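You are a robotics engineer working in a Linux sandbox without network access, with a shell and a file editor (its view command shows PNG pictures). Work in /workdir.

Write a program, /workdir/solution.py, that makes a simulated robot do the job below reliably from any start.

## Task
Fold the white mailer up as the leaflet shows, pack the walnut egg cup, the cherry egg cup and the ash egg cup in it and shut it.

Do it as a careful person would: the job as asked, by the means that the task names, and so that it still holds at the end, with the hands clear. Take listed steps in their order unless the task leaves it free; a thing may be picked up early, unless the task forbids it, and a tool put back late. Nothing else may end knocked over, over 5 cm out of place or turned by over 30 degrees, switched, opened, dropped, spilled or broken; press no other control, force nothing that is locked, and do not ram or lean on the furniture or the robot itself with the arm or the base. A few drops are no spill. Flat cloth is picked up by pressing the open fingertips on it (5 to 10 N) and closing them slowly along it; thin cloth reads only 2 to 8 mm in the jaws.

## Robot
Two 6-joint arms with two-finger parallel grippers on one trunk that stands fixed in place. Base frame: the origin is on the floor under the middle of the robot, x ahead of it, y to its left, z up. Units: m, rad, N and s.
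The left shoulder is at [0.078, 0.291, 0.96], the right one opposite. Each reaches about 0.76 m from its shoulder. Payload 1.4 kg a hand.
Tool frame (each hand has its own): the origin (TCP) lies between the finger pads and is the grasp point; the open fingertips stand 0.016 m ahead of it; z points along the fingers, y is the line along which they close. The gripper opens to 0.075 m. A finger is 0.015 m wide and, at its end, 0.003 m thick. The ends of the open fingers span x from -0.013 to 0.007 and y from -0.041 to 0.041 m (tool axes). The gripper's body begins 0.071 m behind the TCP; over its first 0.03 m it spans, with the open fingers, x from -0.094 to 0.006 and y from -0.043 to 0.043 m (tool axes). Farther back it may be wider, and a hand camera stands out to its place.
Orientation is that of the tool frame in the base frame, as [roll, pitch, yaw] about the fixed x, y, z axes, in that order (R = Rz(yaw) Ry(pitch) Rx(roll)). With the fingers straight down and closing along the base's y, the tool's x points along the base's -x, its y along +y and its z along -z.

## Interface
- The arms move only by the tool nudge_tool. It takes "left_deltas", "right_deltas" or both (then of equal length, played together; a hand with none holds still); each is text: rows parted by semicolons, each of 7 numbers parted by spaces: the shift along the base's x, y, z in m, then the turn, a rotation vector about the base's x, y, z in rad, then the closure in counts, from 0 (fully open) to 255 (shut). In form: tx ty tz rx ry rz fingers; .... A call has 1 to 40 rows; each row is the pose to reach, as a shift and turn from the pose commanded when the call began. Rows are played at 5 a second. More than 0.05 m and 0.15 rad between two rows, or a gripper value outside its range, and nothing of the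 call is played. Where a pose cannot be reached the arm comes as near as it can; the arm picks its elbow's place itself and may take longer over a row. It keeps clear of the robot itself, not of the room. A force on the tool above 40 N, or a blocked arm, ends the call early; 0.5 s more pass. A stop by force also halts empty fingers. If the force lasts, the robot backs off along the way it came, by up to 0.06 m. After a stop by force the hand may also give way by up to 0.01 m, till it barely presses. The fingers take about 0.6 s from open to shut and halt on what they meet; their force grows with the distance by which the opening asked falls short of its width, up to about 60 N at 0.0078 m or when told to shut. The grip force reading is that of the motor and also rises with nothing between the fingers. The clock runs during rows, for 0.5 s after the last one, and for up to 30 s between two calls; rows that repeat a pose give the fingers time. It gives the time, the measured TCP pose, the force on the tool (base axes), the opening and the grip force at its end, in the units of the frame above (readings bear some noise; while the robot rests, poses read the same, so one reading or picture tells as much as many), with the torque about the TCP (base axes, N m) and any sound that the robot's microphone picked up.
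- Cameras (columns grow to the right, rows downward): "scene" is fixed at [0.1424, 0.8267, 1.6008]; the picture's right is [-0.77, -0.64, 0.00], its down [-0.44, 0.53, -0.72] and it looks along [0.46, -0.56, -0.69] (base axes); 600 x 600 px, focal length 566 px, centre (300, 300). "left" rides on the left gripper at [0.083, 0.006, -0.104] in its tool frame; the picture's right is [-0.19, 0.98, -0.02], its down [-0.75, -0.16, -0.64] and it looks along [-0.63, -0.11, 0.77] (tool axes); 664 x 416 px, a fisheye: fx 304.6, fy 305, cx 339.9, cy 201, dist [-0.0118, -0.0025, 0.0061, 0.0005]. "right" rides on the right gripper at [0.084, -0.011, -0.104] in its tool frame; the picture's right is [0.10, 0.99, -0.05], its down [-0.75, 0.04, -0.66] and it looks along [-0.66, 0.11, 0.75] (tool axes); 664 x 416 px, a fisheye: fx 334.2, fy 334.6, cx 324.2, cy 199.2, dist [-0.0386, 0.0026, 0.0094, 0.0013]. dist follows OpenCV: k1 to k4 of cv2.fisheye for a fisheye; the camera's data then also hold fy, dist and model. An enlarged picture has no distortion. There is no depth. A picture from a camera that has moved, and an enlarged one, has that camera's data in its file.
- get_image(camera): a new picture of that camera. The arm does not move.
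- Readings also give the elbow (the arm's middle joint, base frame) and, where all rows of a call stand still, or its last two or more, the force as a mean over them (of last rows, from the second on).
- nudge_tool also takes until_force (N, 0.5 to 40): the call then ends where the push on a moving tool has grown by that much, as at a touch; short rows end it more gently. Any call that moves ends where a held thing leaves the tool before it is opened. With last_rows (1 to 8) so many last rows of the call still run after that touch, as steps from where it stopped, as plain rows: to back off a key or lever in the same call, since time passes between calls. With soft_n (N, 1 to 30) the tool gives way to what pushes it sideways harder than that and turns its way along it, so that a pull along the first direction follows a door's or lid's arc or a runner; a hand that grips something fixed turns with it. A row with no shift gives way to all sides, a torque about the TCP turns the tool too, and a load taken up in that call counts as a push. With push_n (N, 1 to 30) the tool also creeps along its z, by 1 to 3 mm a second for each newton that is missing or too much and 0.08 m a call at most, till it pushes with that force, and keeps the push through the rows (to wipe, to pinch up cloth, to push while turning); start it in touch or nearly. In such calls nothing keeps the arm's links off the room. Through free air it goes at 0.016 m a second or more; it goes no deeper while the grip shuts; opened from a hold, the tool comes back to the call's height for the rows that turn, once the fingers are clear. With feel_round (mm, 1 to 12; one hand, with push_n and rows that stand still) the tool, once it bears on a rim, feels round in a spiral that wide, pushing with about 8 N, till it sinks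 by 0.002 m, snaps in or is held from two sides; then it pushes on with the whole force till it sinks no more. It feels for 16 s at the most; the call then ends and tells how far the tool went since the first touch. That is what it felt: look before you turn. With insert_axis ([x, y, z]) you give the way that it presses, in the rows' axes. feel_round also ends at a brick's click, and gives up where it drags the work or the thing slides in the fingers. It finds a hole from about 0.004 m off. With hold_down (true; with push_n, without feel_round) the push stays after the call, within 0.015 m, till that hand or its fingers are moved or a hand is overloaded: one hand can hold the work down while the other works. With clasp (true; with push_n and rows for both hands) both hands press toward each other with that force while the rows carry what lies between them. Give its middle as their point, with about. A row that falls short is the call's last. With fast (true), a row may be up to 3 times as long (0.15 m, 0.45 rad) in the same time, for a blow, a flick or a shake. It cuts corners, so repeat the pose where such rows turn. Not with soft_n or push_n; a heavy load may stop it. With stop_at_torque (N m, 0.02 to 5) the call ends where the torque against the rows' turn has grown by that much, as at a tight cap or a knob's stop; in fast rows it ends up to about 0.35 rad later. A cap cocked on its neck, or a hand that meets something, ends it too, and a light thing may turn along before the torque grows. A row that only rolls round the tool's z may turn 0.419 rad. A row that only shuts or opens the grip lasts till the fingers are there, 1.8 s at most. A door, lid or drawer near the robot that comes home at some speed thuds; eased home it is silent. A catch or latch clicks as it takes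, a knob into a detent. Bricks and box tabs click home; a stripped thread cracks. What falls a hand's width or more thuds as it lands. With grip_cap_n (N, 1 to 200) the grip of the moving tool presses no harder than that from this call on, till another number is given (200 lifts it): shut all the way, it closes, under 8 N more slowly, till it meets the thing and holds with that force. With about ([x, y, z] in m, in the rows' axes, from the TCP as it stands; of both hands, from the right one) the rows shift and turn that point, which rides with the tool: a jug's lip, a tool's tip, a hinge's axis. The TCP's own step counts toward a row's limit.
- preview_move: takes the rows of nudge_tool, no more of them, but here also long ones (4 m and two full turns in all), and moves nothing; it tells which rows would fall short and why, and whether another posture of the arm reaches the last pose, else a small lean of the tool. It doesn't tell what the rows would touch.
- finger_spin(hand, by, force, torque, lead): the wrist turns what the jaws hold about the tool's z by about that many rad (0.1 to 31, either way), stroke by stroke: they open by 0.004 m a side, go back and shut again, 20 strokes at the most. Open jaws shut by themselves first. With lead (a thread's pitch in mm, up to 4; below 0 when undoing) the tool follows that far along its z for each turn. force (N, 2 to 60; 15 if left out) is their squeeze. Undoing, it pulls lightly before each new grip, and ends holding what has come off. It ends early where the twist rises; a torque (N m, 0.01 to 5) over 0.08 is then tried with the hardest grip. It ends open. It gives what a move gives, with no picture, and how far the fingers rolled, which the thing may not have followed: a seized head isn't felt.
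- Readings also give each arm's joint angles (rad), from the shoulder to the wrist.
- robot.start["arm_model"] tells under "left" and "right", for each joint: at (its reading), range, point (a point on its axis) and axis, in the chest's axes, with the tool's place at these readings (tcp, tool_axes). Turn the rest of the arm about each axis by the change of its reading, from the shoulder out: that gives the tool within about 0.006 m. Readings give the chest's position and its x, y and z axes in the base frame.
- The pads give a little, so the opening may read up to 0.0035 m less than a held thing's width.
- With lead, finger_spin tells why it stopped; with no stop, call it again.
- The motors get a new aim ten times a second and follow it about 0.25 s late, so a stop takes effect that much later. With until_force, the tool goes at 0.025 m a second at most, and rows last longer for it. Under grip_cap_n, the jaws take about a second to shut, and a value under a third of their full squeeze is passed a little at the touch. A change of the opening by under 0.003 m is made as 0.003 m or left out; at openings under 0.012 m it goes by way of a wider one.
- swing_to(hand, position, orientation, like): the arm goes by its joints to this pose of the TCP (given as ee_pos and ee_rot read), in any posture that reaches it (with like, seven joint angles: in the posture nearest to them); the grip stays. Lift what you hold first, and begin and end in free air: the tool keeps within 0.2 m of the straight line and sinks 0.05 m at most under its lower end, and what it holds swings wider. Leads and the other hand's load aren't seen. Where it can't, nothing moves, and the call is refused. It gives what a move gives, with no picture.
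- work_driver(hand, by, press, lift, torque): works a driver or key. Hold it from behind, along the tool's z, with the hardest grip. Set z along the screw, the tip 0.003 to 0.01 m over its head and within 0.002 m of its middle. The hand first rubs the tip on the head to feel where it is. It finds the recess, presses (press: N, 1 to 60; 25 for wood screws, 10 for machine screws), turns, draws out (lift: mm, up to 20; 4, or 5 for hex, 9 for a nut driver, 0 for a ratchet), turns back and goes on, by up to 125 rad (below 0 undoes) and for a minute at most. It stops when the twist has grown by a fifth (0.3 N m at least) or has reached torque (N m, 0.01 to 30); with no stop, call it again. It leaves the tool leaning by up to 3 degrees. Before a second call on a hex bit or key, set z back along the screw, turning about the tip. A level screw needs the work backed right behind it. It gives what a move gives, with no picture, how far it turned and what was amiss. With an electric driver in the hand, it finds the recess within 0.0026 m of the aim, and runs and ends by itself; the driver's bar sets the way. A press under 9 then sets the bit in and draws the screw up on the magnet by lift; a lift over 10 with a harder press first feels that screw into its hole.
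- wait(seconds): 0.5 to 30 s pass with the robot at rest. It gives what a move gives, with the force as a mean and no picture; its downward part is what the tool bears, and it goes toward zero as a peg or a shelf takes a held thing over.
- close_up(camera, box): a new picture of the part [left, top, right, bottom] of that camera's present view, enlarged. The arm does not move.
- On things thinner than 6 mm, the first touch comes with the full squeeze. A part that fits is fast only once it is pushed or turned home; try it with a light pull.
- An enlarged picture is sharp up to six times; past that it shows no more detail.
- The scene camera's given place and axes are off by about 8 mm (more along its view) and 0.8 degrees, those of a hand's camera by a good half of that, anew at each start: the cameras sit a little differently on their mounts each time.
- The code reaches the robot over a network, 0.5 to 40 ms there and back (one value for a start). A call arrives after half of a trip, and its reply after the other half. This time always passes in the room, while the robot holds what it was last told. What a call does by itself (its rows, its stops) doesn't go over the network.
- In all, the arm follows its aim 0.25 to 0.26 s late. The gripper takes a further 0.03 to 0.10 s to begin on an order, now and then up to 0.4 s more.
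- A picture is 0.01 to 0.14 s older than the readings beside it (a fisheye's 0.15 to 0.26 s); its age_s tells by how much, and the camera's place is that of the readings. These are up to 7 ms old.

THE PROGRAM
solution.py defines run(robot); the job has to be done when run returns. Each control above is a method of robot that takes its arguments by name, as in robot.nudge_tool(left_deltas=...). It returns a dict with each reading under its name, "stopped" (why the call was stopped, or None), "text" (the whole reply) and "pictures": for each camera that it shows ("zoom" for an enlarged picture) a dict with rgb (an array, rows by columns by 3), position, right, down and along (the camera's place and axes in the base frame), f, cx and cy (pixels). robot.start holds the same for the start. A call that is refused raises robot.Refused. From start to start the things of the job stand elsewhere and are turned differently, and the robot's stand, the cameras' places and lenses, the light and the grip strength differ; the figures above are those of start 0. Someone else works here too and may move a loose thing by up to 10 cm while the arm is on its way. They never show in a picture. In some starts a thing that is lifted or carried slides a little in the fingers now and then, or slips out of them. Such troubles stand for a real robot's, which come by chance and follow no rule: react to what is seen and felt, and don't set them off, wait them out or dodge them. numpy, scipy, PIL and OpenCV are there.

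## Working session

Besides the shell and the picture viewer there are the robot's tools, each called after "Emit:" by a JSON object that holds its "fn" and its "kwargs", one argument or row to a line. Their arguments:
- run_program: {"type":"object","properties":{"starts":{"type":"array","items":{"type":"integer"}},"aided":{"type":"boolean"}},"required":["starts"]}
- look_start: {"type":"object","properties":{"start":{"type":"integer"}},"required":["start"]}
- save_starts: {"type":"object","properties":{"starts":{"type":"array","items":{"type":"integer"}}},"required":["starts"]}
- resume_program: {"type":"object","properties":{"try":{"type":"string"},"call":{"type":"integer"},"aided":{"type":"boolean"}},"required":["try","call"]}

Start 0 reads:
t: 0.0
left_ee_pos: [0.2945, 0.1563, 1.0069]
left_ee_rot: [-3.14, -0.003, -3.141]
left_contact_force: [0.3, -0.7, -0.1]
left_ft_torque: [0.01, -0.01, 0.0]
left_opening: 0.0751
left_grasp_force: 0.0
left_joint angles: [0.475, 0.164, 0.0, 1.541, 1.438, 1.567, 0.475]
left_elbow: [0.116, 0.2711, 1.22]
right_ee_pos: [0.3337, -0.5154, 0.9484]
right_ee_rot: [-3.13, 0.002, 3.142]
right_contact_force: [-0.6, -0.5, -1.3]
right_ft_torque: [0.02, -0.01, 0.03]
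right_opening: 0.0751
right_grasp_force: 0.1
right_joint angles: [-0.592, 0.431, 0.0, 1.424, 1.279, 1.58, -0.592]
right_elbow: [0.1679, -0.3728, 1.2]
chest position: [-0.0, 0.0001, 0.9599]
chest axes: [[1.0, -0.0001, 0.0], [0.0001, 1.0, 0.0], [0.0, 0.0, 1.0]]
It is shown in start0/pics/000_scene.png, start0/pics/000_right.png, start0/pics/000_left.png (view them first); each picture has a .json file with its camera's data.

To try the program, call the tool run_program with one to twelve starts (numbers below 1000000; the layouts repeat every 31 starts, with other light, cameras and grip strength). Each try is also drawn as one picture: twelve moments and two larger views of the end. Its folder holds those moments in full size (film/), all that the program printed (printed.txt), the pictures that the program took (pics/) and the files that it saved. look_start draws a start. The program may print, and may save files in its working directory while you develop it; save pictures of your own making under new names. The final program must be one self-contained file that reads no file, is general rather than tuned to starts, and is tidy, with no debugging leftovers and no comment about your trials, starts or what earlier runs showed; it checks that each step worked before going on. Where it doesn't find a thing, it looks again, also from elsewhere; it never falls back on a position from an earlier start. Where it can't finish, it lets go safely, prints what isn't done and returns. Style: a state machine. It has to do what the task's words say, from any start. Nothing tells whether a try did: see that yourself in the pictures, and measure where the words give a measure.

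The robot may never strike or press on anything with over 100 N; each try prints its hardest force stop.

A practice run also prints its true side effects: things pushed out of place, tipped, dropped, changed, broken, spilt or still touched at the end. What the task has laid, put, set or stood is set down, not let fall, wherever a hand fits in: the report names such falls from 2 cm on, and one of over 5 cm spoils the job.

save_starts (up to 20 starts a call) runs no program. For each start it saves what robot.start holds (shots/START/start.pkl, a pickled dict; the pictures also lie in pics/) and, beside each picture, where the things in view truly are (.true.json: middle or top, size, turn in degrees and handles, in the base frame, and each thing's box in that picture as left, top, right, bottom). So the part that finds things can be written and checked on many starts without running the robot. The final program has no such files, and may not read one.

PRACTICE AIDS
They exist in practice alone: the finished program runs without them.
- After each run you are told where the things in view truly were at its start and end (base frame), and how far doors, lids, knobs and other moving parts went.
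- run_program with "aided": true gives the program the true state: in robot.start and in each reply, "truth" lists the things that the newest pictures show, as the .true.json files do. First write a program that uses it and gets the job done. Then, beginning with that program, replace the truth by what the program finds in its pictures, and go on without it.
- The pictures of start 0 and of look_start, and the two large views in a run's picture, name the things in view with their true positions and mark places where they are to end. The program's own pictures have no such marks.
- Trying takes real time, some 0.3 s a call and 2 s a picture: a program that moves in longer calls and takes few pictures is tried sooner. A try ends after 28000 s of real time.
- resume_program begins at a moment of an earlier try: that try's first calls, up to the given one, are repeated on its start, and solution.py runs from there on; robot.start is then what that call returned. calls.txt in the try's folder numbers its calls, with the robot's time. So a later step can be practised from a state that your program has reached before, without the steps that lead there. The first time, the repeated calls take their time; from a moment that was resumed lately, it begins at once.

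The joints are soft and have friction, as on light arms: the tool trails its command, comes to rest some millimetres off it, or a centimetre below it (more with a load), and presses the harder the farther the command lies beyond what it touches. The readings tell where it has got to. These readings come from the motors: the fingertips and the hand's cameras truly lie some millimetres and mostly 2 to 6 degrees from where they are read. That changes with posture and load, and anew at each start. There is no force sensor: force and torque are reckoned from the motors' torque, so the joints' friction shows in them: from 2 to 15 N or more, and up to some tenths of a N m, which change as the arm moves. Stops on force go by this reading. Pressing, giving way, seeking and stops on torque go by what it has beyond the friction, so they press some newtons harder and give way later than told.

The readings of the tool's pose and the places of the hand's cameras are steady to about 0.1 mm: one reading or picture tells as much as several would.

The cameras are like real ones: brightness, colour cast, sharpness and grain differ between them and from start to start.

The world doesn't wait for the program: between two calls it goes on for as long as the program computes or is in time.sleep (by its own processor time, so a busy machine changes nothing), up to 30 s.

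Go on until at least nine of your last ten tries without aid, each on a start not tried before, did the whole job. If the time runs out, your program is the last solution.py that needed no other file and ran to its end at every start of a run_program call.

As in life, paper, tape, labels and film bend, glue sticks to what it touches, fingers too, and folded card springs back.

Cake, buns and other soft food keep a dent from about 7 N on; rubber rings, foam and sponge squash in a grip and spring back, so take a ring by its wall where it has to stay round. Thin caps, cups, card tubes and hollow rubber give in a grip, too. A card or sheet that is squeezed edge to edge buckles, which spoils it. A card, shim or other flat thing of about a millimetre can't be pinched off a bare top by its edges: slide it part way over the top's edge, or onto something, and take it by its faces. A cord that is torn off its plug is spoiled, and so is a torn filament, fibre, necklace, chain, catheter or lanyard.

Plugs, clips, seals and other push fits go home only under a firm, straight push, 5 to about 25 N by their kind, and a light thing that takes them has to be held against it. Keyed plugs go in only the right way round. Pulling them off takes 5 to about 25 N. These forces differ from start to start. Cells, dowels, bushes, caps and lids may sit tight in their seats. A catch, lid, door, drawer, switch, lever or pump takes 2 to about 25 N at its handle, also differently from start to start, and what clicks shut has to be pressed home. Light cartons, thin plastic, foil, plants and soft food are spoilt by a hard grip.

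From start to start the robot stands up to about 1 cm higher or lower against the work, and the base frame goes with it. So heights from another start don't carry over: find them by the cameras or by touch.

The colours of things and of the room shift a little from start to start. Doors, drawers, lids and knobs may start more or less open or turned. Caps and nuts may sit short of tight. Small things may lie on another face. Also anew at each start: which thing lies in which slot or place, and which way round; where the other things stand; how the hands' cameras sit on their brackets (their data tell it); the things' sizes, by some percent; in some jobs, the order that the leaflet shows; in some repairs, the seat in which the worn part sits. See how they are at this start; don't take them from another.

```bash
cd /workdir; ls -laR . | head -50; for f in start0/pics/*.json; do echo $f; cat $f; echo; done; nproc; free -g; python3 -V; python3 -c "import cv2, numpy, scipy; print(cv2.__version__, numpy.__version__, scipy.__version__)"
```

```text
.:
total 16
drwxr-xr-x  4 agent agent 4096 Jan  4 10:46 .
drwxr-xr-x 22 root  root  4096 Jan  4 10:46 ..
drwxr-xr-x  2 agent agent 4096 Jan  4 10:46 pics
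drwxr-xr-x  3 agent agent 4096 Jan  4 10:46 start0

./pics:
total 8
drwxr-xr-x 2 agent agent 4096 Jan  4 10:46 .
drwxr-xr-x 4 agent agent 4096 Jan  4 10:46 ..

./start0:
total 12
drwxr-xr-x 3 agent agent 4096 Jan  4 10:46 .
drwxr-xr-x 4 agent agent 4096 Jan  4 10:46 ..
drwxr-xr-x 2 agent agent 4096 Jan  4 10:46 pics

./start0/pics:
total 1404
drwxr-xr-x 2 agent agent   4096 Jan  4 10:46 .
drwxr-xr-x 3 agent agent   4096 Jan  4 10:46 ..
-rw-r--r-- 1 agent agent    276 Jan  1  1970 000_left.json
-rw-r--r-- 1 agent agent 442561 Jan  1  1970 000_left.png
-rw-r--r-- 1 agent agent    275 Jan  1  1970 000_right.json
-rw-r--r-- 1 agent agent 360285 Jan  1  1970 000_right.png
-rw-r--r-- 1 agent agent    198 Jan  1  1970 000_scene.json
-rw-r--r-- 1 agent agent 607642 Jan  1  1970 000_scene.png
start0/pics/000_left.json
{"position": [0.2122, 0.1628, 1.1116], "right": [0.1914, 0.9814, 0.0183], "down": [0.7519, -0.1585, 0.6399], "along": [0.6309, -0.1087, -0.7683], "f": 304.6, "cx": 339.9, "cy": 201.0, "fy": 305.0, "dist": [-0.0118, -0.0025, 0.0061, 0.0005], "model": "fisheye", "age_s": 0.237}
start0/pics/000_right.json
{"position": [0.2497, -0.5253, 1.0511], "right": [-0.0976, 0.9943, 0.0426], "down": [0.7468, 0.0449, 0.6635], "along": [0.6578, 0.0966, -0.7469], "f": 334.2, "cx": 324.2, "cy": 199.2, "fy": 334.6, "dist": [-0.0386, 0.0026, 0.0094, 0.0013], "model": "fisheye", "age_s": 0.235}
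start0/pics/000_scene.json
{"position": [0.1424, 0.8267, 1.6008], "right": [-0.7696, -0.6386, 0.0], "down": [-0.4399, 0.5302, -0.7248], "along": [0.4628, -0.5578, -0.689], "f": 565.5, "cx": 300.0, "cy": 300.0, "age_s": 0.039}
2
               total        used        free      shared  buff/cache   available
Mem:               3           0           3           0           0           3
Swap:              0           0           0
Python 3.13.15
4.12.0 2.3.5 1.16.1
```

View /workdir/start0/pics/000_scene.png

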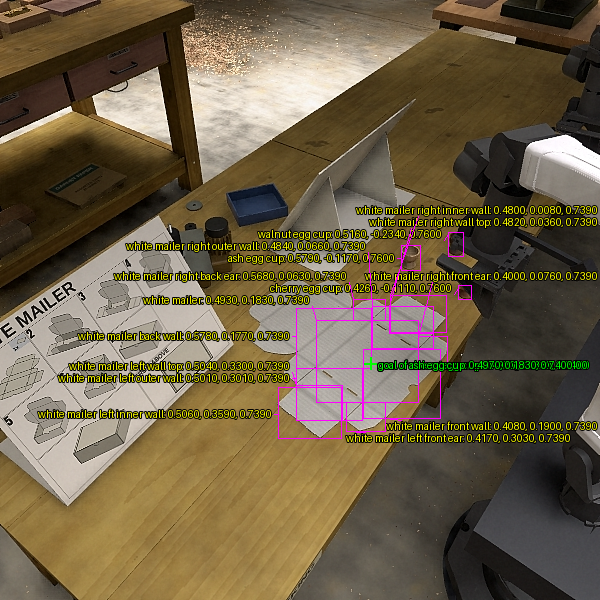

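View /workdir/start0/pics/000_right.png

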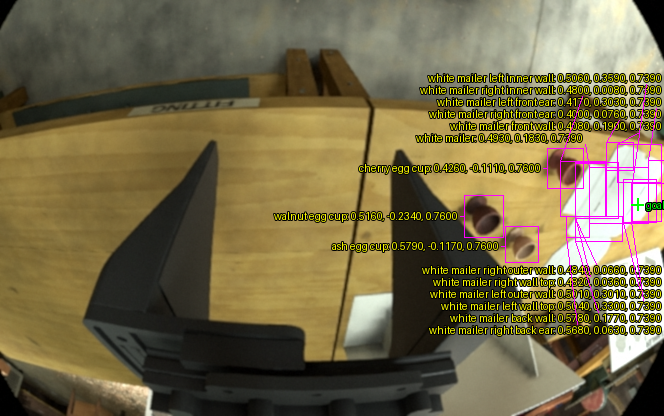

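View /workdir/start0/pics/000_left.png

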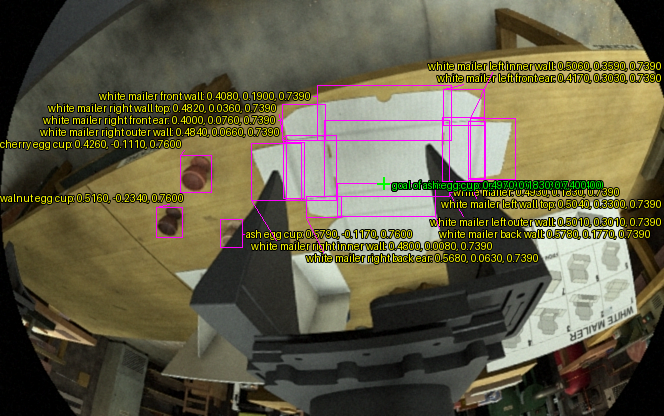

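Emit:
{"fn": "save_starts", "kwargs": {
  "starts": [0,1,2,3,4,5,6,7,8,9,10,11,12,13,14,15]
}}

```text
shots/0: start.pkl, pics/000_scene.true.json, pics/000_right.true.json, pics/000_left.true.json
shots/1: start.pkl, pics/000_scene.true.json, pics/000_right.true.json, pics/000_left.true.json
shots/2: start.pkl, pics/000_scene.true.json, pics/000_right.true.json, pics/000_left.true.json
shots/3: start.pkl, pics/000_scene.true.json, pics/000_right.true.json, pics/000_left.true.json
shots/4: start.pkl, pics/000_scene.true.json, pics/000_right.true.json, pics/000_left.true.json
shots/5: start.pkl, pics/000_scene.true.json, pics/000_right.true.json, pics/000_left.true.json
shots/6: start.pkl, pics/000_scene.true.json, pics/000_right.true.json, pics/000_left.true.json
shots/7: start.pkl, pics/000_scene.true.json, pics/000_right.true.json, pics/000_left.true.json
shots/8: start.pkl, pics/000_scene.true.json, pics/000_right.true.json, pics/000_left.true.json
shots/9: start.pkl, pics/000_scene.true.json, pics/000_right.true.json, pics/000_left.true.json
shots/10: start.pkl, pics/000_scene.true.json, pics/000_right.true.json, pics/000_left.true.json
shots/11: start.pkl, pics/000_scene.true.json, pics/000_right.true.json, pics/000_left.true.json
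shots/12: start.pkl, pics/000_scene.true.json, pics/000_right.true.json, pics/000_left.true.json
shots/13: start.pkl, pics/000_scene.true.json, pics/000_right.true.json, pics/000_left.true.json
shots/14: start.pkl, pics/000_scene.true.json, pics/000_right.true.json, pics/000_left.true.json
shots/15: start.pkl, pics/000_scene.true.json, pics/000_right.true.json, pics/000_left.true.json
```

```bash
cd /workdir; ls -R . | head -60
```

```text
.:
pics
shots
start0

./pics:

./shots:
0
1
10
11
12
13
14
15
2
3
4
5
6
7
8
9

./shots/0:
pics
start.pkl

./shots/0/pics:
000_left.json
000_left.png
000_left.true.json
000_right.json
000_right.png
000_right.true.json
000_scene.json
000_scene.png
000_scene.true.json

./shots/1:
pics
start.pkl

./shots/1/pics:
000_left.json
000_left.png
000_left.true.json
000_right.json
000_right.png
000_right.true.json
000_scene.json
000_scene.png
000_scene.true.json

./shots/10:
pics
start.pkl

./shots/10/pics:
```

```bash
cd /workdir; cat shots/0/pics/000_scene.true.json; echo; python3 -c "
import pickle
d=pickle.load(open('shots/0/start.pkl','rb'))
for k,v in d.items():
    if k=='pictures':
        for c,p in v.items(): print(c,{a:(b if a!='rgb' else b.shape) for a,b in p.items()})
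    else: print(k,':',v)
"
```

```text
{"time_s": 0.0, "things": [{"name": "white mailer", "centre": [0.493, 0.183, 0.739], "size": [0.181, 0.117, 0.002], "yaw": -94.0, "tilt": 0, "foot_top_z": [0.738, 0.74], "box": [316, 320, 418, 402]}, {"name": "walnut egg cup", "centre": [0.516, -0.234, 0.76], "size": [0.042, 0.04, 0.043], "yaw": 70.0, "tilt": 0, "foot_top_z": [0.738, 0.781], "box": [448, 232, 463, 256]}, {"name": "white mailer inside", "top": [0.497, 0.183, 0.74], "size": [0.142, 0.091], "yaw": -94.0}, {"name": "cherry egg cup", "centre": [0.426, -0.111, 0.76], "size": [0.042, 0.04, 0.043], "yaw": -14.0, "tilt": 0, "foot_top_z": [0.738, 0.781], "box": [458, 285, 471, 299]}, {"name": "ash egg cup", "centre": [0.579, -0.117, 0.76], "size": [0.042, 0.04, 0.043], "yaw": -13.0, "tilt": 0, "foot_top_z": [0.738, 0.781], "box": [401, 245, 420, 270]}, {"name": "white mailer front wall", "centre": [0.408, 0.19, 0.739], "moves": "turns", "axis": [0.07, 1.0, 0.0], "pivot": [0.434, 0.188, 0.739], "now": 0.0, "shut_open": [90.0, 0.0], "box": [363, 349, 440, 418]}, {"name": "white mailer right front ear", "centre": [0.4, 0.076, 0.739], "handles": [[0.403, 0.055, 0.739]], "moves": "turns", "axis": [-1.0, 0.07, 0.0], "pivot": [0.4, 0.102, 0.739], "now": -0.0, "shut_open": [90.0, 0.0], "box": [418, 336, 447, 362]}, {"name": "white mailer left front ear", "centre": [0.417, 0.303, 0.739], "handles": [[0.423, 0.324, 0.739]], "moves": "turns", "axis": [1.0, -0.07, 0.0], "pivot": [0.413, 0.278, 0.739], "now": -0.0, "shut_open": [90.0, 0.0], "box": [346, 402, 385, 431]}, {"name": "white mailer right outer wall", "centre": [0.484, 0.066, 0.739], "moves": "turns", "axis": [-1.0, 0.07, 0.0], "pivot": [0.486, 0.093, 0.739], "now": 0.0, "shut_open": [90.0, 0.0], "box": [372, 306, 433, 348]}, {"name":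 "white mailer right wall top", "centre": [0.482, 0.036, 0.739], "moves": "turns", "axis": [-1.0, 0.07, 0.0], "pivot": [0.482, 0.039, 0.739], "now": 0.0, "shut_open": [90.0, 0.0], "box": [389, 306, 433, 333]}, {"name": "white mailer right inner wall", "centre": [0.48, 0.008, 0.739], "handles": [[0.478, -0.011, 0.739]], "moves": "turns", "axis": [-1.0, 0.07, 0.0], "pivot": [0.482, 0.034, 0.739], "now": 0.0, "shut_open": [90.0, 0.0], "box": [390, 295, 446, 332]}, {"name": "white mailer left outer wall", "centre": [0.501, 0.301, 0.739], "moves": "turns", "axis": [1.0, -0.07, 0.0], "pivot": [0.499, 0.274, 0.739], "now": 0.0, "shut_open": [90.0, 0.0], "box": [296, 368, 362, 420]}, {"name": "white mailer left wall top", "centre": [0.504, 0.33, 0.739], "moves": "turns", "axis": [1.0, -0.07, 0.0], "pivot": [0.503, 0.328, 0.739], "now": 0.0, "shut_open": [90.0, 0.0], "box": [296, 385, 342, 420]}, {"name": "white mailer back wall", "centre": [0.578, 0.177, 0.739], "moves": "turns", "axis": [-0.07, -1.0, 0.0], "pivot": [0.551, 0.179, 0.739], "now": -0.0, "shut_open": [90.0, 0.0], "box": [296, 308, 371, 368]}, {"name": "white mailer right back ear", "centre": [0.568, 0.063, 0.739], "handles": [[0.562, 0.043, 0.739]], "moves": "turns", "axis": [-1.0, 0.07, 0.0], "pivot": [0.572, 0.089, 0.739], "now": 0.0, "shut_open": [90.0, 0.0], "box": [353, 299, 385, 320]}, {"name": "white mailer left inner wall", "centre": [0.506, 0.359, 0.739], "handles": [[0.507, 0.378, 0.739]], "moves": "turns", "axis": [1.0, -0.07, 0.0], "pivot": [0.504, 0.333, 0.739], "now": 0.0, "shut_open": [90.0, 0.0], "box": [278, 387, 341, 438]}]}
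stopped : None
text : t: 0.0
left_ee_pos: [0.2945, 0.1563, 1.0069]
left_ee_rot: [-3.14, -0.003, -3.141]
left_contact_force: [0.3, -0.7, -0.1]
left_ft_torque: [0.01, -0.01, 0.0]
left_opening: 0.0751
left_grasp_force: 0.0
left_joint angles: [0.475, 0.164, 0.0, 1.541, 1.438, 1.567, 0.475]
left_elbow: [0.116, 0.2711, 1.22]
right_ee_pos: [0.3337, -0.5154, 0.9484]
right_ee_rot: [-3.13, 0.002, 3.142]
right_contact_force: [-0.6, -0.5, -1.3]
right_ft_torque: [0.02, -0.01, 0.03]
right_opening: 0.0751
right_grasp_force: 0.1
right_joint angles: [-0.592, 0.431, 0.0, 1.424, 1.279, 1.58, -0.592]
right_elbow: [0.1679, -0.3728, 1.2]
chest position: [-0.0, 0.0001, 0.9599]
chest axes: [[1.0, -0.0001, 0.0], [0.0001, 1.0, 0.0], [0.0, 0.0, 1.0]]
t : 0.0
left_ee_pos : [0.2945, 0.1563, 1.0069]
left_ee_rot : [-3.14, -0.003, -3.141]
left_contact_force : [0.3, -0.7, -0.1]
left_ft_torque : [0.01, -0.01, 0.0]
left_opening : 0.0751
left_grasp_force : 0.0
left_joint angles : [0.475, 0.164, 0.0, 1.541, 1.438, 1.567, 0.475]
left_elbow : [0.116, 0.2711, 1.22]
right_ee_pos : [0.3337, -0.5154, 0.9484]
right_ee_rot : [-3.13, 0.002, 3.142]
right_contact_force : [-0.6, -0.5, -1.3]
right_ft_torque : [0.02, -0.01, 0.03]
right_opening : 0.0751
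right_grasp_force : 0.1
right_joint angles : [-0.592, 0.431, 0.0, 1.424, 1.279, 1.58, -0.592]
right_elbow : [0.1679, -0.3728, 1.2]
chest position : [-0.0, 0.0001, 0.9599]
chest axes : [[1.0, -0.0001, 0.0], [0.0001, 1.0, 0.0], [0.0, 0.0, 1.0]]
scene {'position': array([0.1424, 0.8267, 1.6008]), 'right': array([-0.7696, -0.6386,  0.    ]), 'down': array([-0.4399,  0.5302, -0.7248]), 'along': array([ 0.4628, -0.5578, -0.689 ]), 'f': 565.5, 'cx': 300.0, 'cy': 300.0, 'age_s': 0.039, 'rgb': (600, 600, 3)}
right {'position': array([ 0.2497, -0.5253,  1.0511]), 'right': array([-0.0976,  0.9943,  0.0426]), 'down': array([0.7468, 0.0449, 0.6635]), 'along': array([ 0.6578,  0.0966, -0.7469]), 'f': 334.2, 'cx': 324.2, 'cy': 199.2, 'fy': 334.6, 'dist': array([-0.0386,  0.0026,  0.0094,  0.0013]), 'model': 'fisheye', 'age_s': 0.235, 'rgb': (416, 664, 3)}
left {'position': array([0.2122, 0.1628, 1.1116]), 'right': array([0.1914, 0.9814, 0.0183]), 'down': array([ 0.7519, -0.1585,  0.6399]), 'along': array([ 0.6309, -0.1087, -0.7683]), 'f': 304.6, 'cx': 339.9, 'cy': 201.0, 'fy': 305.0, 'dist': array([-0.0118, -0.0025,  0.0061,  0.0005]), 'model': 'fisheye', 'age_s': 0.237, 'rgb': (416, 664, 3)}
arm_model : {'left': {'at': [0.47421, 0.16371, 0.0, 1.54182, 1.43885, 1.56731, 0.47438], 'range': [[-2.58309, 3.01942], [-1.53589, 2.05949], [0.0, 0.0], [0.03491, 3.05433], [-1.53589, 1.53589], [0.03491, 3.10669], [-2.05949, 2.05949]], 'point': [[0.06, 0.3, -0.0409], [0.0778, 0.2908, 0.0], [0.0778, 0.2908, 0.0], [0.1161, 0.2712, 0.2605], [0.3392, 0.1567, 0.287], [0.3742, 0.1388, 0.2129], [0.3389, 0.1567, 0.1777]], 'axis': [[0.0, 0.0, -1.0], [0.4566, 0.8897, 0.0], [0.0, 0.0, 0.0], [0.4566, 0.8897, 0.0], [0.4566, 0.8897, 0.0], [0.8897, -0.4566, -0.0027], [0.004, 0.0018, 1.0]], 'slides': [False, False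, False, False, False, False, False], 'tcp': [0.2944, 0.1565, 0.0469], 'tool_axes': [[-1.0, -0.0002, 0.004], [-0.0002, 1.0, -0.0018], [-0.004, -0.0018, -1.0]]}, 'right': {'at': [-0.59149, 0.4304, 0.0, 1.42489, 1.2788, 1.58005, -0.59167], 'range': [[-2.58309, 3.01942], [-1.53589, 2.05949], [0.0, 0.0], [0.03491, 3.05433], [-1.53589, 1.53589], [0.03491, 3.10669], [-2.05949, 2.05949]], 'point': [[0.06, -0.3, -0.0409], [0.0766, -0.3111, 0.0], [0.0766, -0.3111, 0.0], [0.1681, -0.3726, 0.2399], [0.3772, -0.5131, 0.2287], [0.4105, -0.5354, 0.155], [0.3777, -0.5138, 0.1194]], 'axis': [[0.0, 0.0, 1.0], [0.5576, 0.8301, 0.0], [0.0, 0.0, 0.0], [0.5576, 0.8301, 0.0], [0.5576, 0.8301, 0.0], [-0.8301, 0.5576, -0.0075], [0.0011, -0.0118, -0.9999]], 'slides': [False, False, False, False, False, False, False], 'tcp': [0.3339, -0.5154, -0.0116], 'tool_axes': [[-1.0, -0.0002, -0.0011], [-0.0002, 0.9999, -0.0118], [0.0011, -0.0118, -0.9999]]}}
```

View /workdir/shots/0/pics/000_scene.png

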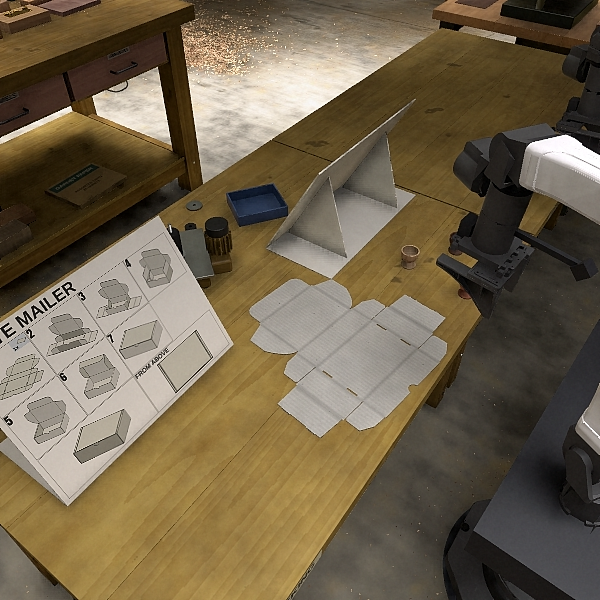

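```bash
cd /workdir; mkdir -p tmp; cat > tmp/mont.py <<'E'
import cv2,numpy as np,sys
def mont(files,cols,out,scale=1.0,labels=None):
    ims=[cv2.imread(f) if isinstance(f,str) else f for f in files]
    h=max(i.shape[0] for i in ims); w=max(i.shape[1] for i in ims)
    rows=(len(ims)+cols-1)//cols
    M=np.zeros((rows*h,cols*w,3),np.uint8)
    for k,i in enumerate(ims):
        i=i.copy()
        lab=labels[k] if labels else (files[k][-28:] if isinstance(files[k],str) else str(k))
        cv2.putText(i,lab,(5,20),0,0.6,(0,255,255),2)
        M[k//cols*h:k//cols*h+i.shape[0],k%cols*w:k%cols*w+i.shape[1]]=i
    if scale!=1: M=cv2.resize(M,None,fx=scale,fy=scale,interpolation=cv2.INTER_AREA)
    cv2.imwrite(out,M)
if __name__=='__main__':
    mont(sys.argv[4:],int(sys.argv[2]),sys.argv[1],float(sys.argv[3]))
E
python3 tmp/mont.py tmp/m.png 4 0.75 $(for i in 0 1 2 3 4 5 6 7 8 9 10 11; do echo shots/$i/pics/000_scene.png; done)
python3 - <<'E'
import json,pickle
for s in range(16):
    T={}
    for c in ['scene','left','right']:
        for t in json.load(open(f'/workdir/shots/{s}/pics/000_{c}.true.json'))['things']: T[t['name']]=t
    m=T['white mailer']
    d=pickle.load(open(f'/workdir/shots/{s}/start.pkl','rb'))
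    print(s,m['centre'],m['size'],m['yaw'],T['white mailer inside']['size'],[ (n[:3],T[n]['centre'],T[n]['size'][2],T[n]['tilt']) for n in T if 'egg' in n], d['left_ee_pos'],d['right_ee_pos'])
    if s==0: names=set(T)
    print('   extra',set(T)-names)
E
cat > solution.py <<'E'
def run(robot):
    robot.nudge_tool(left_deltas=";".join(f"{-0.01*i} {0.03*i} {0.005*i} 0 0 0 0" for i in range(1,9)))
    robot.get_image(camera="scene")
    robot.close_up(camera="scene", box=[0,210,240,510])
    robot.close_up(camera="scene", box=[0,280,120,400])
    robot.close_up(camera="scene", box=[80,230,200,350])
    robot.close_up(camera="scene", box=[0,360,130,490])
    robot.close_up(camera="scene", box=[100,290,230,420])
    robot.close_up(camera="scene", box=[240,250,460,470])
    robot.get_image(camera="left")
E
```

```text
0 [0.493, 0.183, 0.739] [0.181, 0.117, 0.002] -94.0 [0.142, 0.091] [('wal', [0.516, -0.234, 0.76], 0.043, 0), ('che', [0.426, -0.111, 0.76], 0.043, 0), ('ash', [0.579, -0.117, 0.76], 0.043, 0)] [0.2945, 0.1563, 1.0069] [0.3337, -0.5154, 0.9484]
   extra set()
1 [0.458, 0.217, 0.738] [0.181, 0.117, 0.002] -82.0 [0.142, 0.091] [('wal', [0.382, 0.006, 0.76], 0.045, 0), ('che', [0.588, 0.013, 0.76], 0.045, 0), ('ash', [0.42, -0.103, 0.76], 0.045, 0)] [0.3121, 0.2402, 0.9473] [0.2909, -0.4184, 0.9983]
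   extra {'white mailer left back ear'}
2 [0.482, 0.305, 0.734] [0.181, 0.117, 0.002] -92.0 [0.142, 0.091] [('wal', [0.523, -0.072, 0.754], 0.044, 0), ('che', [0.566, 0.049, 0.754], 0.044, 0), ('ash', [0.473, 0.02, 0.754], 0.044, 0)] [0.3462, 0.2475, 0.9688] [0.3012, -0.3983, 0.9717]
   extra set()
3 [0.397, 0.156, 0.747] [0.181, 0.117, 0.002] -75.0 [0.142, 0.091] [('wal', [0.571, -0.083, 0.766], 0.039, 0), ('che', [0.485, -0.192, 0.766], 0.039, 0), ('ash', [0.455, -0.127, 0.766], 0.039, 0)] [0.3118, 0.1168, 0.9779] [0.2648, -0.456, 1.0197]
   extra set()
4 [0.479, 0.199, 0.744] [0.181, 0.117, 0.002] -91.0 [0.142, 0.091] [('wal', [0.527, -0.274, 0.764], 0.042, 0), ('che', [0.428, -0.192, 0.764], 0.042, 0), ('ash', [0.517, -0.15, 0.764], 0.042, 0)] [0.2563, 0.0894, 1.0148] [0.2627, -0.4659, 1.0242]
   extra set()
5 [0.377, 0.233, 0.75] [0.181, 0.117, 0.002] -61.0 [0.142, 0.091] [('wal', [0.339, -0.002, 0.77], 0.042, 0), ('che', [0.433, -0.08, 0.77], 0.042, 0), ('ash', [0.352, -0.087, 0.77], 0.042, 0)] [0.3354, 0.2065, 0.9613] [0.2698, -0.0417, 0.9602]
   extra {'white mailer left back ear'}
6 [0.419, 0.201, 0.733] [0.181, 0.117, 0.002] -73.0 [0.142, 0.091] [('wal', [0.352, -0.091, 0.754], 0.045, 0), ('che', [0.502, -0.1, 0.754], 0.045, 0), ('ash', [0.396, -0.042, 0.754], 0.045, 0)] [0.3456, 0.1887, 0.9414] [0.2674, -0.0564, 0.9923]
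   extra {'white mailer left back ear'}
7 [0.395, 0.164, 0.749] [0.181, 0.117, 0.002] -96.0 [0.142, 0.091] [('wal', [0.434, -0.081, 0.77], 0.044, 0), ('che', [0.482, -0.319, 0.77], 0.044, 0), ('ash', [0.45, -0.255, 0.77], 0.044, 0)] [0.3177, 0.1024, 0.9586] [0.3042, -0.1383, 1.0183]
   extra {'white mailer left back ear'}
8 [0.437, 0.277, 0.736] [0.181, 0.117, 0.002] -80.0 [0.142, 0.091] [('wal', [0.537, -0.179, 0.755], 0.041, 0), ('che', [0.594, -0.099, 0.755], 0.041, 0), ('ash', [0.485, 0.005, 0.755], 0.041, 0)] [0.3174, 0.2342, 0.945] [0.3632, -0.4688, 0.947]
   extra set()
9 [0.45, 0.171, 0.734] [0.181, 0.117, 0.002] -96.0 [0.142, 0.091] [('wal', [0.563, -0.093, 0.754], 0.041, 0), ('che', [0.412, -0.247, 0.754], 0.041, 0), ('ash', [0.432, -0.107, 0.754], 0.041, 0)] [0.31, 0.1156, 0.9457] [0.351, -0.1795, 0.9441]
   extra set()
10 [0.507, 0.134, 0.75] [0.181, 0.117, 0.002] 32.0 [0.142, 0.091] [('wal', [0.393, -0.276, 0.771], 0.044, 0), ('che', [0.496, -0.089, 0.771], 0.044, 0), ('ash', [0.403, -0.073, 0.771], 0.044, 0)] [0.3104, 0.126, 1.0044] [0.2971, -0.1501, 1.0125]
   extra {'white mailer tuck flap', 'white mailer right lid wing', 'white mailer left lid wing', 'white mailer left back ear', 'white mailer lid'}
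11 [0.347, 0.213, 0.749] [0.181, 0.117, 0.002] -86.0 [0.142, 0.091] [('wal', [0.376, -0.153, 0.77], 0.043, 0), ('che', [0.428, -0.049, 0.77], 0.043, 0), ('ash', [0.502, -0.023, 0.77], 0.043, 0)] [0.32, 0.231, 0.9934] [0.2875, -0.4255, 1.0035]
   extra {'white mailer left back ear'}
12 [0.441, 0.21, 0.731] [0.181, 0.117, 0.002] -93.0 [0.142, 0.091] [('wal', [0.607, 0.022, 0.75], 0.04, 0), ('che', [0.579, -0.083, 0.75], 0.04, 0), ('ash', [0.526, -0.112, 0.75], 0.04, 0)] [0.3296, 0.2186, 0.976] [0.2843, -0.4315, 0.996]
   extra {'white mailer left back ear'}
13 [0.41, 0.018, 0.746] [0.181, 0.117, 0.002] -72.0 [0.142, 0.091] [('wal', [0.436, -0.306, 0.768], 0.045, 0), ('che', [0.31, -0.228, 0.768], 0.045, 0), ('ash', [0.39, -0.217, 0.768], 0.045, 0)] [0.2733, 0.0153, 0.9573] [0.3492, -0.2949, 0.956]
   extra {'white mailer left back ear'}
14 [0.503, 0.092, 0.746] [0.181, 0.117, 0.002] 23.0 [0.142, 0.091] [('wal', [0.414, -0.221, 0.767], 0.045, 0), ('che', [0.324, -0.208, 0.767], 0.045, 0), ('ash', [0.535, -0.13, 0.767], 0.045, 0)] [0.312, 0.1176, 0.9565] [0.3544, -0.1729, 0.9562]
   extra {'white mailer tuck flap', 'white mailer right lid wing', 'white mailer left lid wing', 'white mailer left back ear', 'white mailer lid'}
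15 [0.5, 0.155, 0.731] [0.181, 0.117, 0.002] -76.0 [0.142, 0.091] [('wal', [0.454, -0.248, 0.75], 0.04, 0), ('che', [0.404, -0.1, 0.75], 0.04, 0), ('ash', [0.596, -0.157, 0.75], 0.04, 0)] [0.3056, 0.1342, 1.0135] [0.3022, -0.1426, 0.9704]
   extra {'white mailer left back ear'}
```

View /workdir/tmp/m.png

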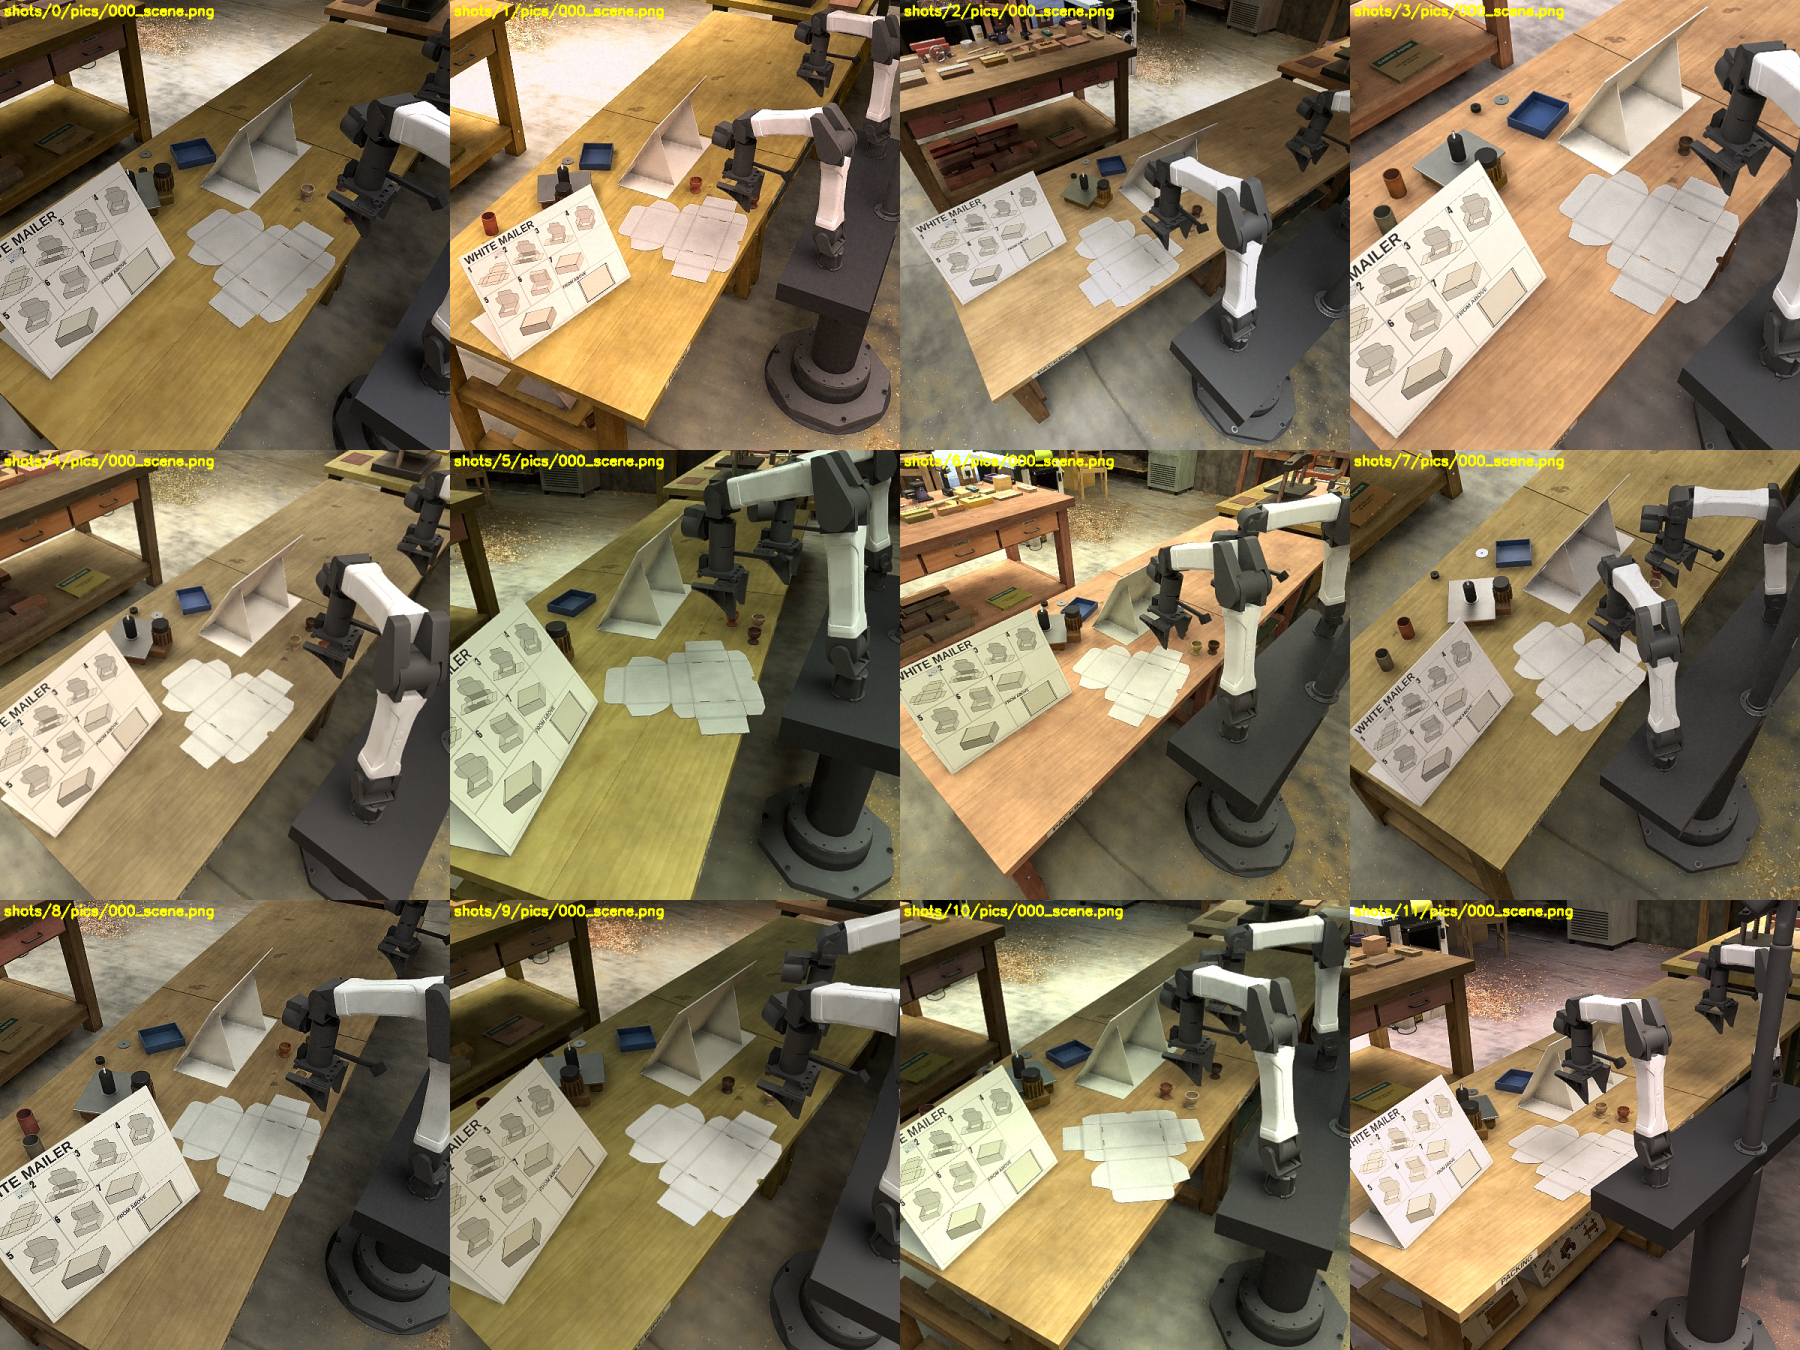

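Emit:
{"fn": "run_program", "kwargs": {
  "starts": [0],
  "aided": true
}}

```text
start 0: the program ran to its end; ended at 2 s after 9 calls; force stops 0; side effects: none; picture: runs/002_start0/film.png
truly, at the start (base frame, m): white mailer middle [0.493, 0.183, 0.739], turned -94.0 degrees; walnut egg cup middle [0.516, -0.234, 0.76], turned 70.0 degrees; white mailer inside top [0.497, 0.183, 0.74], turned -94.0 degrees; cherry egg cup middle [0.426, -0.111, 0.76], turned -14.0 degrees; ash egg cup middle [0.579, -0.117, 0.76], turned -13.0 degrees; white mailer front wall middle [0.408, 0.19, 0.739], turned to 0.0 degrees (shut 90.0, open 0.0); white mailer right front ear middle [0.4, 0.076, 0.739], turned to -0.0 degrees (shut 90.0, open 0.0); white mailer left front ear middle [0.417, 0.303, 0.739], turned to -0.0 degrees (shut 90.0, open 0.0); white mailer right outer wall middle [0.484, 0.066, 0.739], turned to 0.0 degrees (shut 90.0, open 0.0); white mailer right wall top middle [0.482, 0.036, 0.739], turned to 0.0 degrees (shut 90.0, open 0.0); white mailer right inner wall middle [0.48, 0.008, 0.739], turned to 0.0 degrees (shut 90.0, open 0.0); white mailer left outer wall middle [0.501, 0.301, 0.739], turned to 0.0 degrees (shut 90.0, open 0.0); white mailer left wall top middle [0.504, 0.33, 0.739], turned to 0.0 degrees (shut 90.0, open 0.0); white mailer back wall middle [0.578, 0.177, 0.739], turned to -0.0 degrees (shut 90.0, open 0.0); white mailer right back ear middle [0.568, 0.063, 0.739], turned to 0.0 degrees (shut 90.0, open 0.0); white mailer left inner wall middle [0.506, 0.359, 0.739], turned to 0.0 degrees (shut 90.0, open 0.0)
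truly, at the end (base frame, m): white mailer middle [0.493, 0.183, 0.739], turned -94.0 degrees; walnut egg cup middle [0.516, -0.234, 0.76], turned 70.0 degrees; white mailer inside top [0.497, 0.183, 0.74], turned -94.0 degrees; cherry egg cup middle [0.426, -0.111, 0.76], turned -14.0 degrees; ash egg cup middle [0.579, -0.117, 0.76], turned -13.0 degrees; white mailer left front ear middle [0.417, 0.303, 0.739], turned to -0.0 degrees (shut 90.0, open 0.0); white mailer front wall middle [0.408, 0.19, 0.739], turned to 0.0 degrees (shut 90.0, open 0.0); white mailer left outer wall middle [0.501, 0.301, 0.739], turned to 0.0 degrees (shut 90.0, open 0.0); white mailer left wall top middle [0.504, 0.33, 0.739], turned to 0.0 degrees (shut 90.0, open 0.0); white mailer left inner wall middle [0.506, 0.359, 0.739], turned to 0.0 degrees (shut 90.0, open 0.0); white mailer right front ear middle [0.4, 0.076, 0.739], turned to -0.0 degrees (shut 90.0, open 0.0); white mailer left back ear middle [0.585, 0.291, 0.739], turned to 0.0 degrees (shut 90.0, open 0.0)
truly, parts that move: white mailer front wall turns from 90 (shut) to 0 (open) degrees: 0 at the start, 0 to 0 on the way, 0 at the end; white mailer right front ear turns from 90 (shut) to 0 (open) degrees: -0 at the start, -0 to -0 on the way, -0 at the end; white mailer left front ear turns from 90 (shut) to 0 (open) degrees: -0 at the start, -0 to -0 on the way, -0 at the end; white mailer right outer wall turns from 90 (shut) to 0 (open) degrees: 0 at the start, 0 to 0 on the way, 0 at the end; white mailer right wall top turns from 90 (shut) to 0 (open) degrees: 0 at the start, 0 to 0 on the way, 0 at the end; white mailer right inner wall turns from 90 (shut) to 0 (open) degrees: 0 at the start, 0 to 0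 on the way, 0 at the end; white mailer left outer wall turns from 90 (shut) to 0 (open) degrees: 0 at the start, 0 to 0 on the way, 0 at the end; white mailer left wall top turns from 90 (shut) to 0 (open) degrees: 0 at the start, 0 to 0 on the way, 0 at the end
```

```bash
cd /workdir; ls -R runs/002_start0 | head -60; cat runs/002_start0/calls.txt; python3 -c "
import cv2,glob
for f in sorted(glob.glob('runs/002_start0/pics/*.png')): print(f,cv2.imread(f).shape)"; python3 - <<'E'
import json
T={}
for c in ['scene','left','right']:
    for t in json.load(open(f'/workdir/shots/10/pics/000_{c}.true.json'))['things']: T[t['name']]=t
for t in T.values(): print(t)
E
```

```text
runs/002_start0:
calls.txt
film
film.png
pics
printed.txt
solution.py

runs/002_start0/film:
00_0s.png
01_0s.png
02_0s.png
03_2s.png
04_2s.png
05_2s.png
06_2s.png
07_2s.png
08_2s.png
09_2s.png
10_2s.png
11_2s.png

runs/002_start0/pics:
000_left.json
000_left.png
000_right.json
000_right.png
000_scene.json
000_scene.png
002_scene.json
002_scene.png
003_zoom.json
003_zoom.png
004_zoom.json
004_zoom.png
005_zoom.json
005_zoom.png
006_zoom.json
006_zoom.png
007_zoom.json
007_zoom.png
008_zoom.json
008_zoom.png
009_left.json
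009_left.png
1 1.8 s nudge_tool
2 1.8 s get_image
3 1.8 s close_up
4 1.8 s close_up
5 1.8 s close_up
6 1.9 s close_up
7 1.9 s close_up
8 1.9 s close_up
9 1.9 s get_image
runs/002_start0/pics/000_left.png (416, 664, 3)
runs/002_start0/pics/000_right.png (416, 664, 3)
runs/002_start0/pics/000_scene.png (600, 600, 3)
runs/002_start0/pics/002_scene.png (600, 600, 3)
runs/002_start0/pics/003_zoom.png (600, 600, 3)
runs/002_start0/pics/004_zoom.png (600, 600, 3)
runs/002_start0/pics/005_zoom.png (600, 600, 3)
runs/002_start0/pics/006_zoom.png (600, 600, 3)
runs/002_start0/pics/007_zoom.png (600, 600, 3)
runs/002_start0/pics/008_zoom.png (600, 600, 3)
runs/002_start0/pics/009_left.png (416, 664, 3)
{'name': 'white mailer', 'centre': [0.507, 0.134, 0.75], 'size': [0.181, 0.117, 0.002], 'yaw': 32.0, 'tilt': 0, 'foot_top_z': [0.749, 0.751], 'box': [455, 131, 531, 228]}
{'name': 'walnut egg cup', 'centre': [0.393, -0.276, 0.771], 'size': [0.043, 0.041, 0.044], 'yaw': -59.0, 'tilt': 0, 'foot_top_z': [0.749, 0.793], 'box': [208, 77, 252, 123]}
{'name': 'white mailer inside', 'top': [0.505, 0.138, 0.751], 'size': [0.142, 0.091], 'yaw': 32.0}
{'name': 'cherry egg cup', 'centre': [0.496, -0.089, 0.771], 'size': [0.043, 0.041, 0.044], 'yaw': 157.0, 'tilt': 0, 'foot_top_z': [0.749, 0.793], 'box': [356, 158, 388, 201]}
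{'name': 'ash egg cup', 'centre': [0.403, -0.073, 0.771], 'size': [0.043, 0.041, 0.044], 'yaw': -144.0, 'tilt': 0, 'foot_top_z': [0.749, 0.793], 'box': [379, 101, 418, 147]}
{'name': 'white mailer left back ear', 'centre': [0.366, 0.145, 0.75], 'handles': [[0.35, 0.13, 0.75]], 'moves': 'turns', 'axis': [-0.53, 0.85, 0.0], 'pivot': [0.387, 0.16, 0.75], 'now': 0.0, 'shut_open': [90.0, 0.0], 'box': [525, 97, 558, 141]}
{'name': 'white mailer left lid wing', 'centre': [0.329, 0.226, 0.75], 'handles': [[0.307, 0.227, 0.75]], 'moves': 'turns', 'axis': [-0.53, 0.85, 0.0], 'pivot': [0.348, 0.234, 0.75], 'now': 0.0, 'shut_open': [90.0, 0.0], 'box': [551, 76, 614, 139]}
{'name': 'white mailer left inner wall', 'centre': [0.358, 0.041, 0.75], 'handles': [[0.342, 0.031, 0.75]], 'moves': 'turns', 'axis': [-0.53, 0.85, 0.0], 'pivot': [0.381, 0.055, 0.75], 'now': 0.0, 'shut_open': [90.0, 0.0], 'box': [438, 58, 526, 134]}
{'name': 'white mailer left wall top', 'centre': [0.382, 0.056, 0.75], 'moves': 'turns', 'axis': [-0.53, 0.85, 0.0], 'pivot': [0.385, 0.057, 0.75], 'now': 0.0, 'shut_open': [90.0, 0.0], 'box': [448, 95, 526, 136]}
{'name': 'white mailer left outer wall', 'centre': [0.407, 0.072, 0.75], 'moves': 'turns', 'axis': [-0.53, 0.85, 0.0], 'pivot': [0.43, 0.086, 0.75], 'now': -0.0, 'shut_open': [90.0, 0.0], 'box': [446, 96, 530, 164]}
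{'name': 'white mailer back wall', 'centre': [0.462, 0.207, 0.75], 'moves': 'turns', 'axis': [0.85, 0.53, 0.0], 'pivot': [0.476, 0.184, 0.75], 'now': -0.0, 'shut_open': [90.0, 0.0], 'box': [527, 124, 560, 215]}
{'name': 'white mailer lid', 'centre': [0.417, 0.278, 0.75], 'moves': 'turns', 'axis': [0.85, 0.53, 0.0], 'pivot': [0.447, 0.23, 0.75], 'now': -0.0, 'shut_open': [90.0, 0.0], 'box': [549, 98, 618, 204]}
{'name': 'white mailer left front ear', 'centre': [0.455, 0.003, 0.75], 'handles': [[0.436, -0.005, 0.75]], 'moves': 'turns', 'axis': [-0.53, 0.85, 0.0], 'pivot': [0.478, 0.014, 0.75], 'now': -0.0, 'shut_open': [90.0, 0.0], 'box': [420, 133, 457, 173]}
{'name': 'white mailer tuck flap', 'centre': [0.374, 0.347, 0.75], 'handles': [[0.365, 0.361, 0.75]], 'moves': 'turns', 'axis': [0.85, 0.53, 0.0], 'pivot': [0.387, 0.327, 0.75], 'now': -0.0, 'shut_open': [90.0, 0.0], 'box': [597, 101, 637, 185]}
{'name': 'white mailer front wall', 'centre': [0.553, 0.062, 0.75], 'moves': 'turns', 'axis': [-0.85, -0.53, 0.0], 'pivot': [0.538, 0.085, 0.75], 'now': 0.0, 'shut_open': [90.0, 0.0], 'box': [424, 161, 462, 178]}
{'name': 'white mailer right lid wing', 'centre': [0.503, 0.335, 0.75], 'handles': [[0.511, 0.355, 0.75]], 'moves': 'turns', 'axis': [0.53, -0.85, 0.0], 'pivot': [0.487, 0.321, 0.75], 'now': 0.0, 'shut_open': [90.0, 0.0], 'box': [556, 185, 601, 212]}
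```

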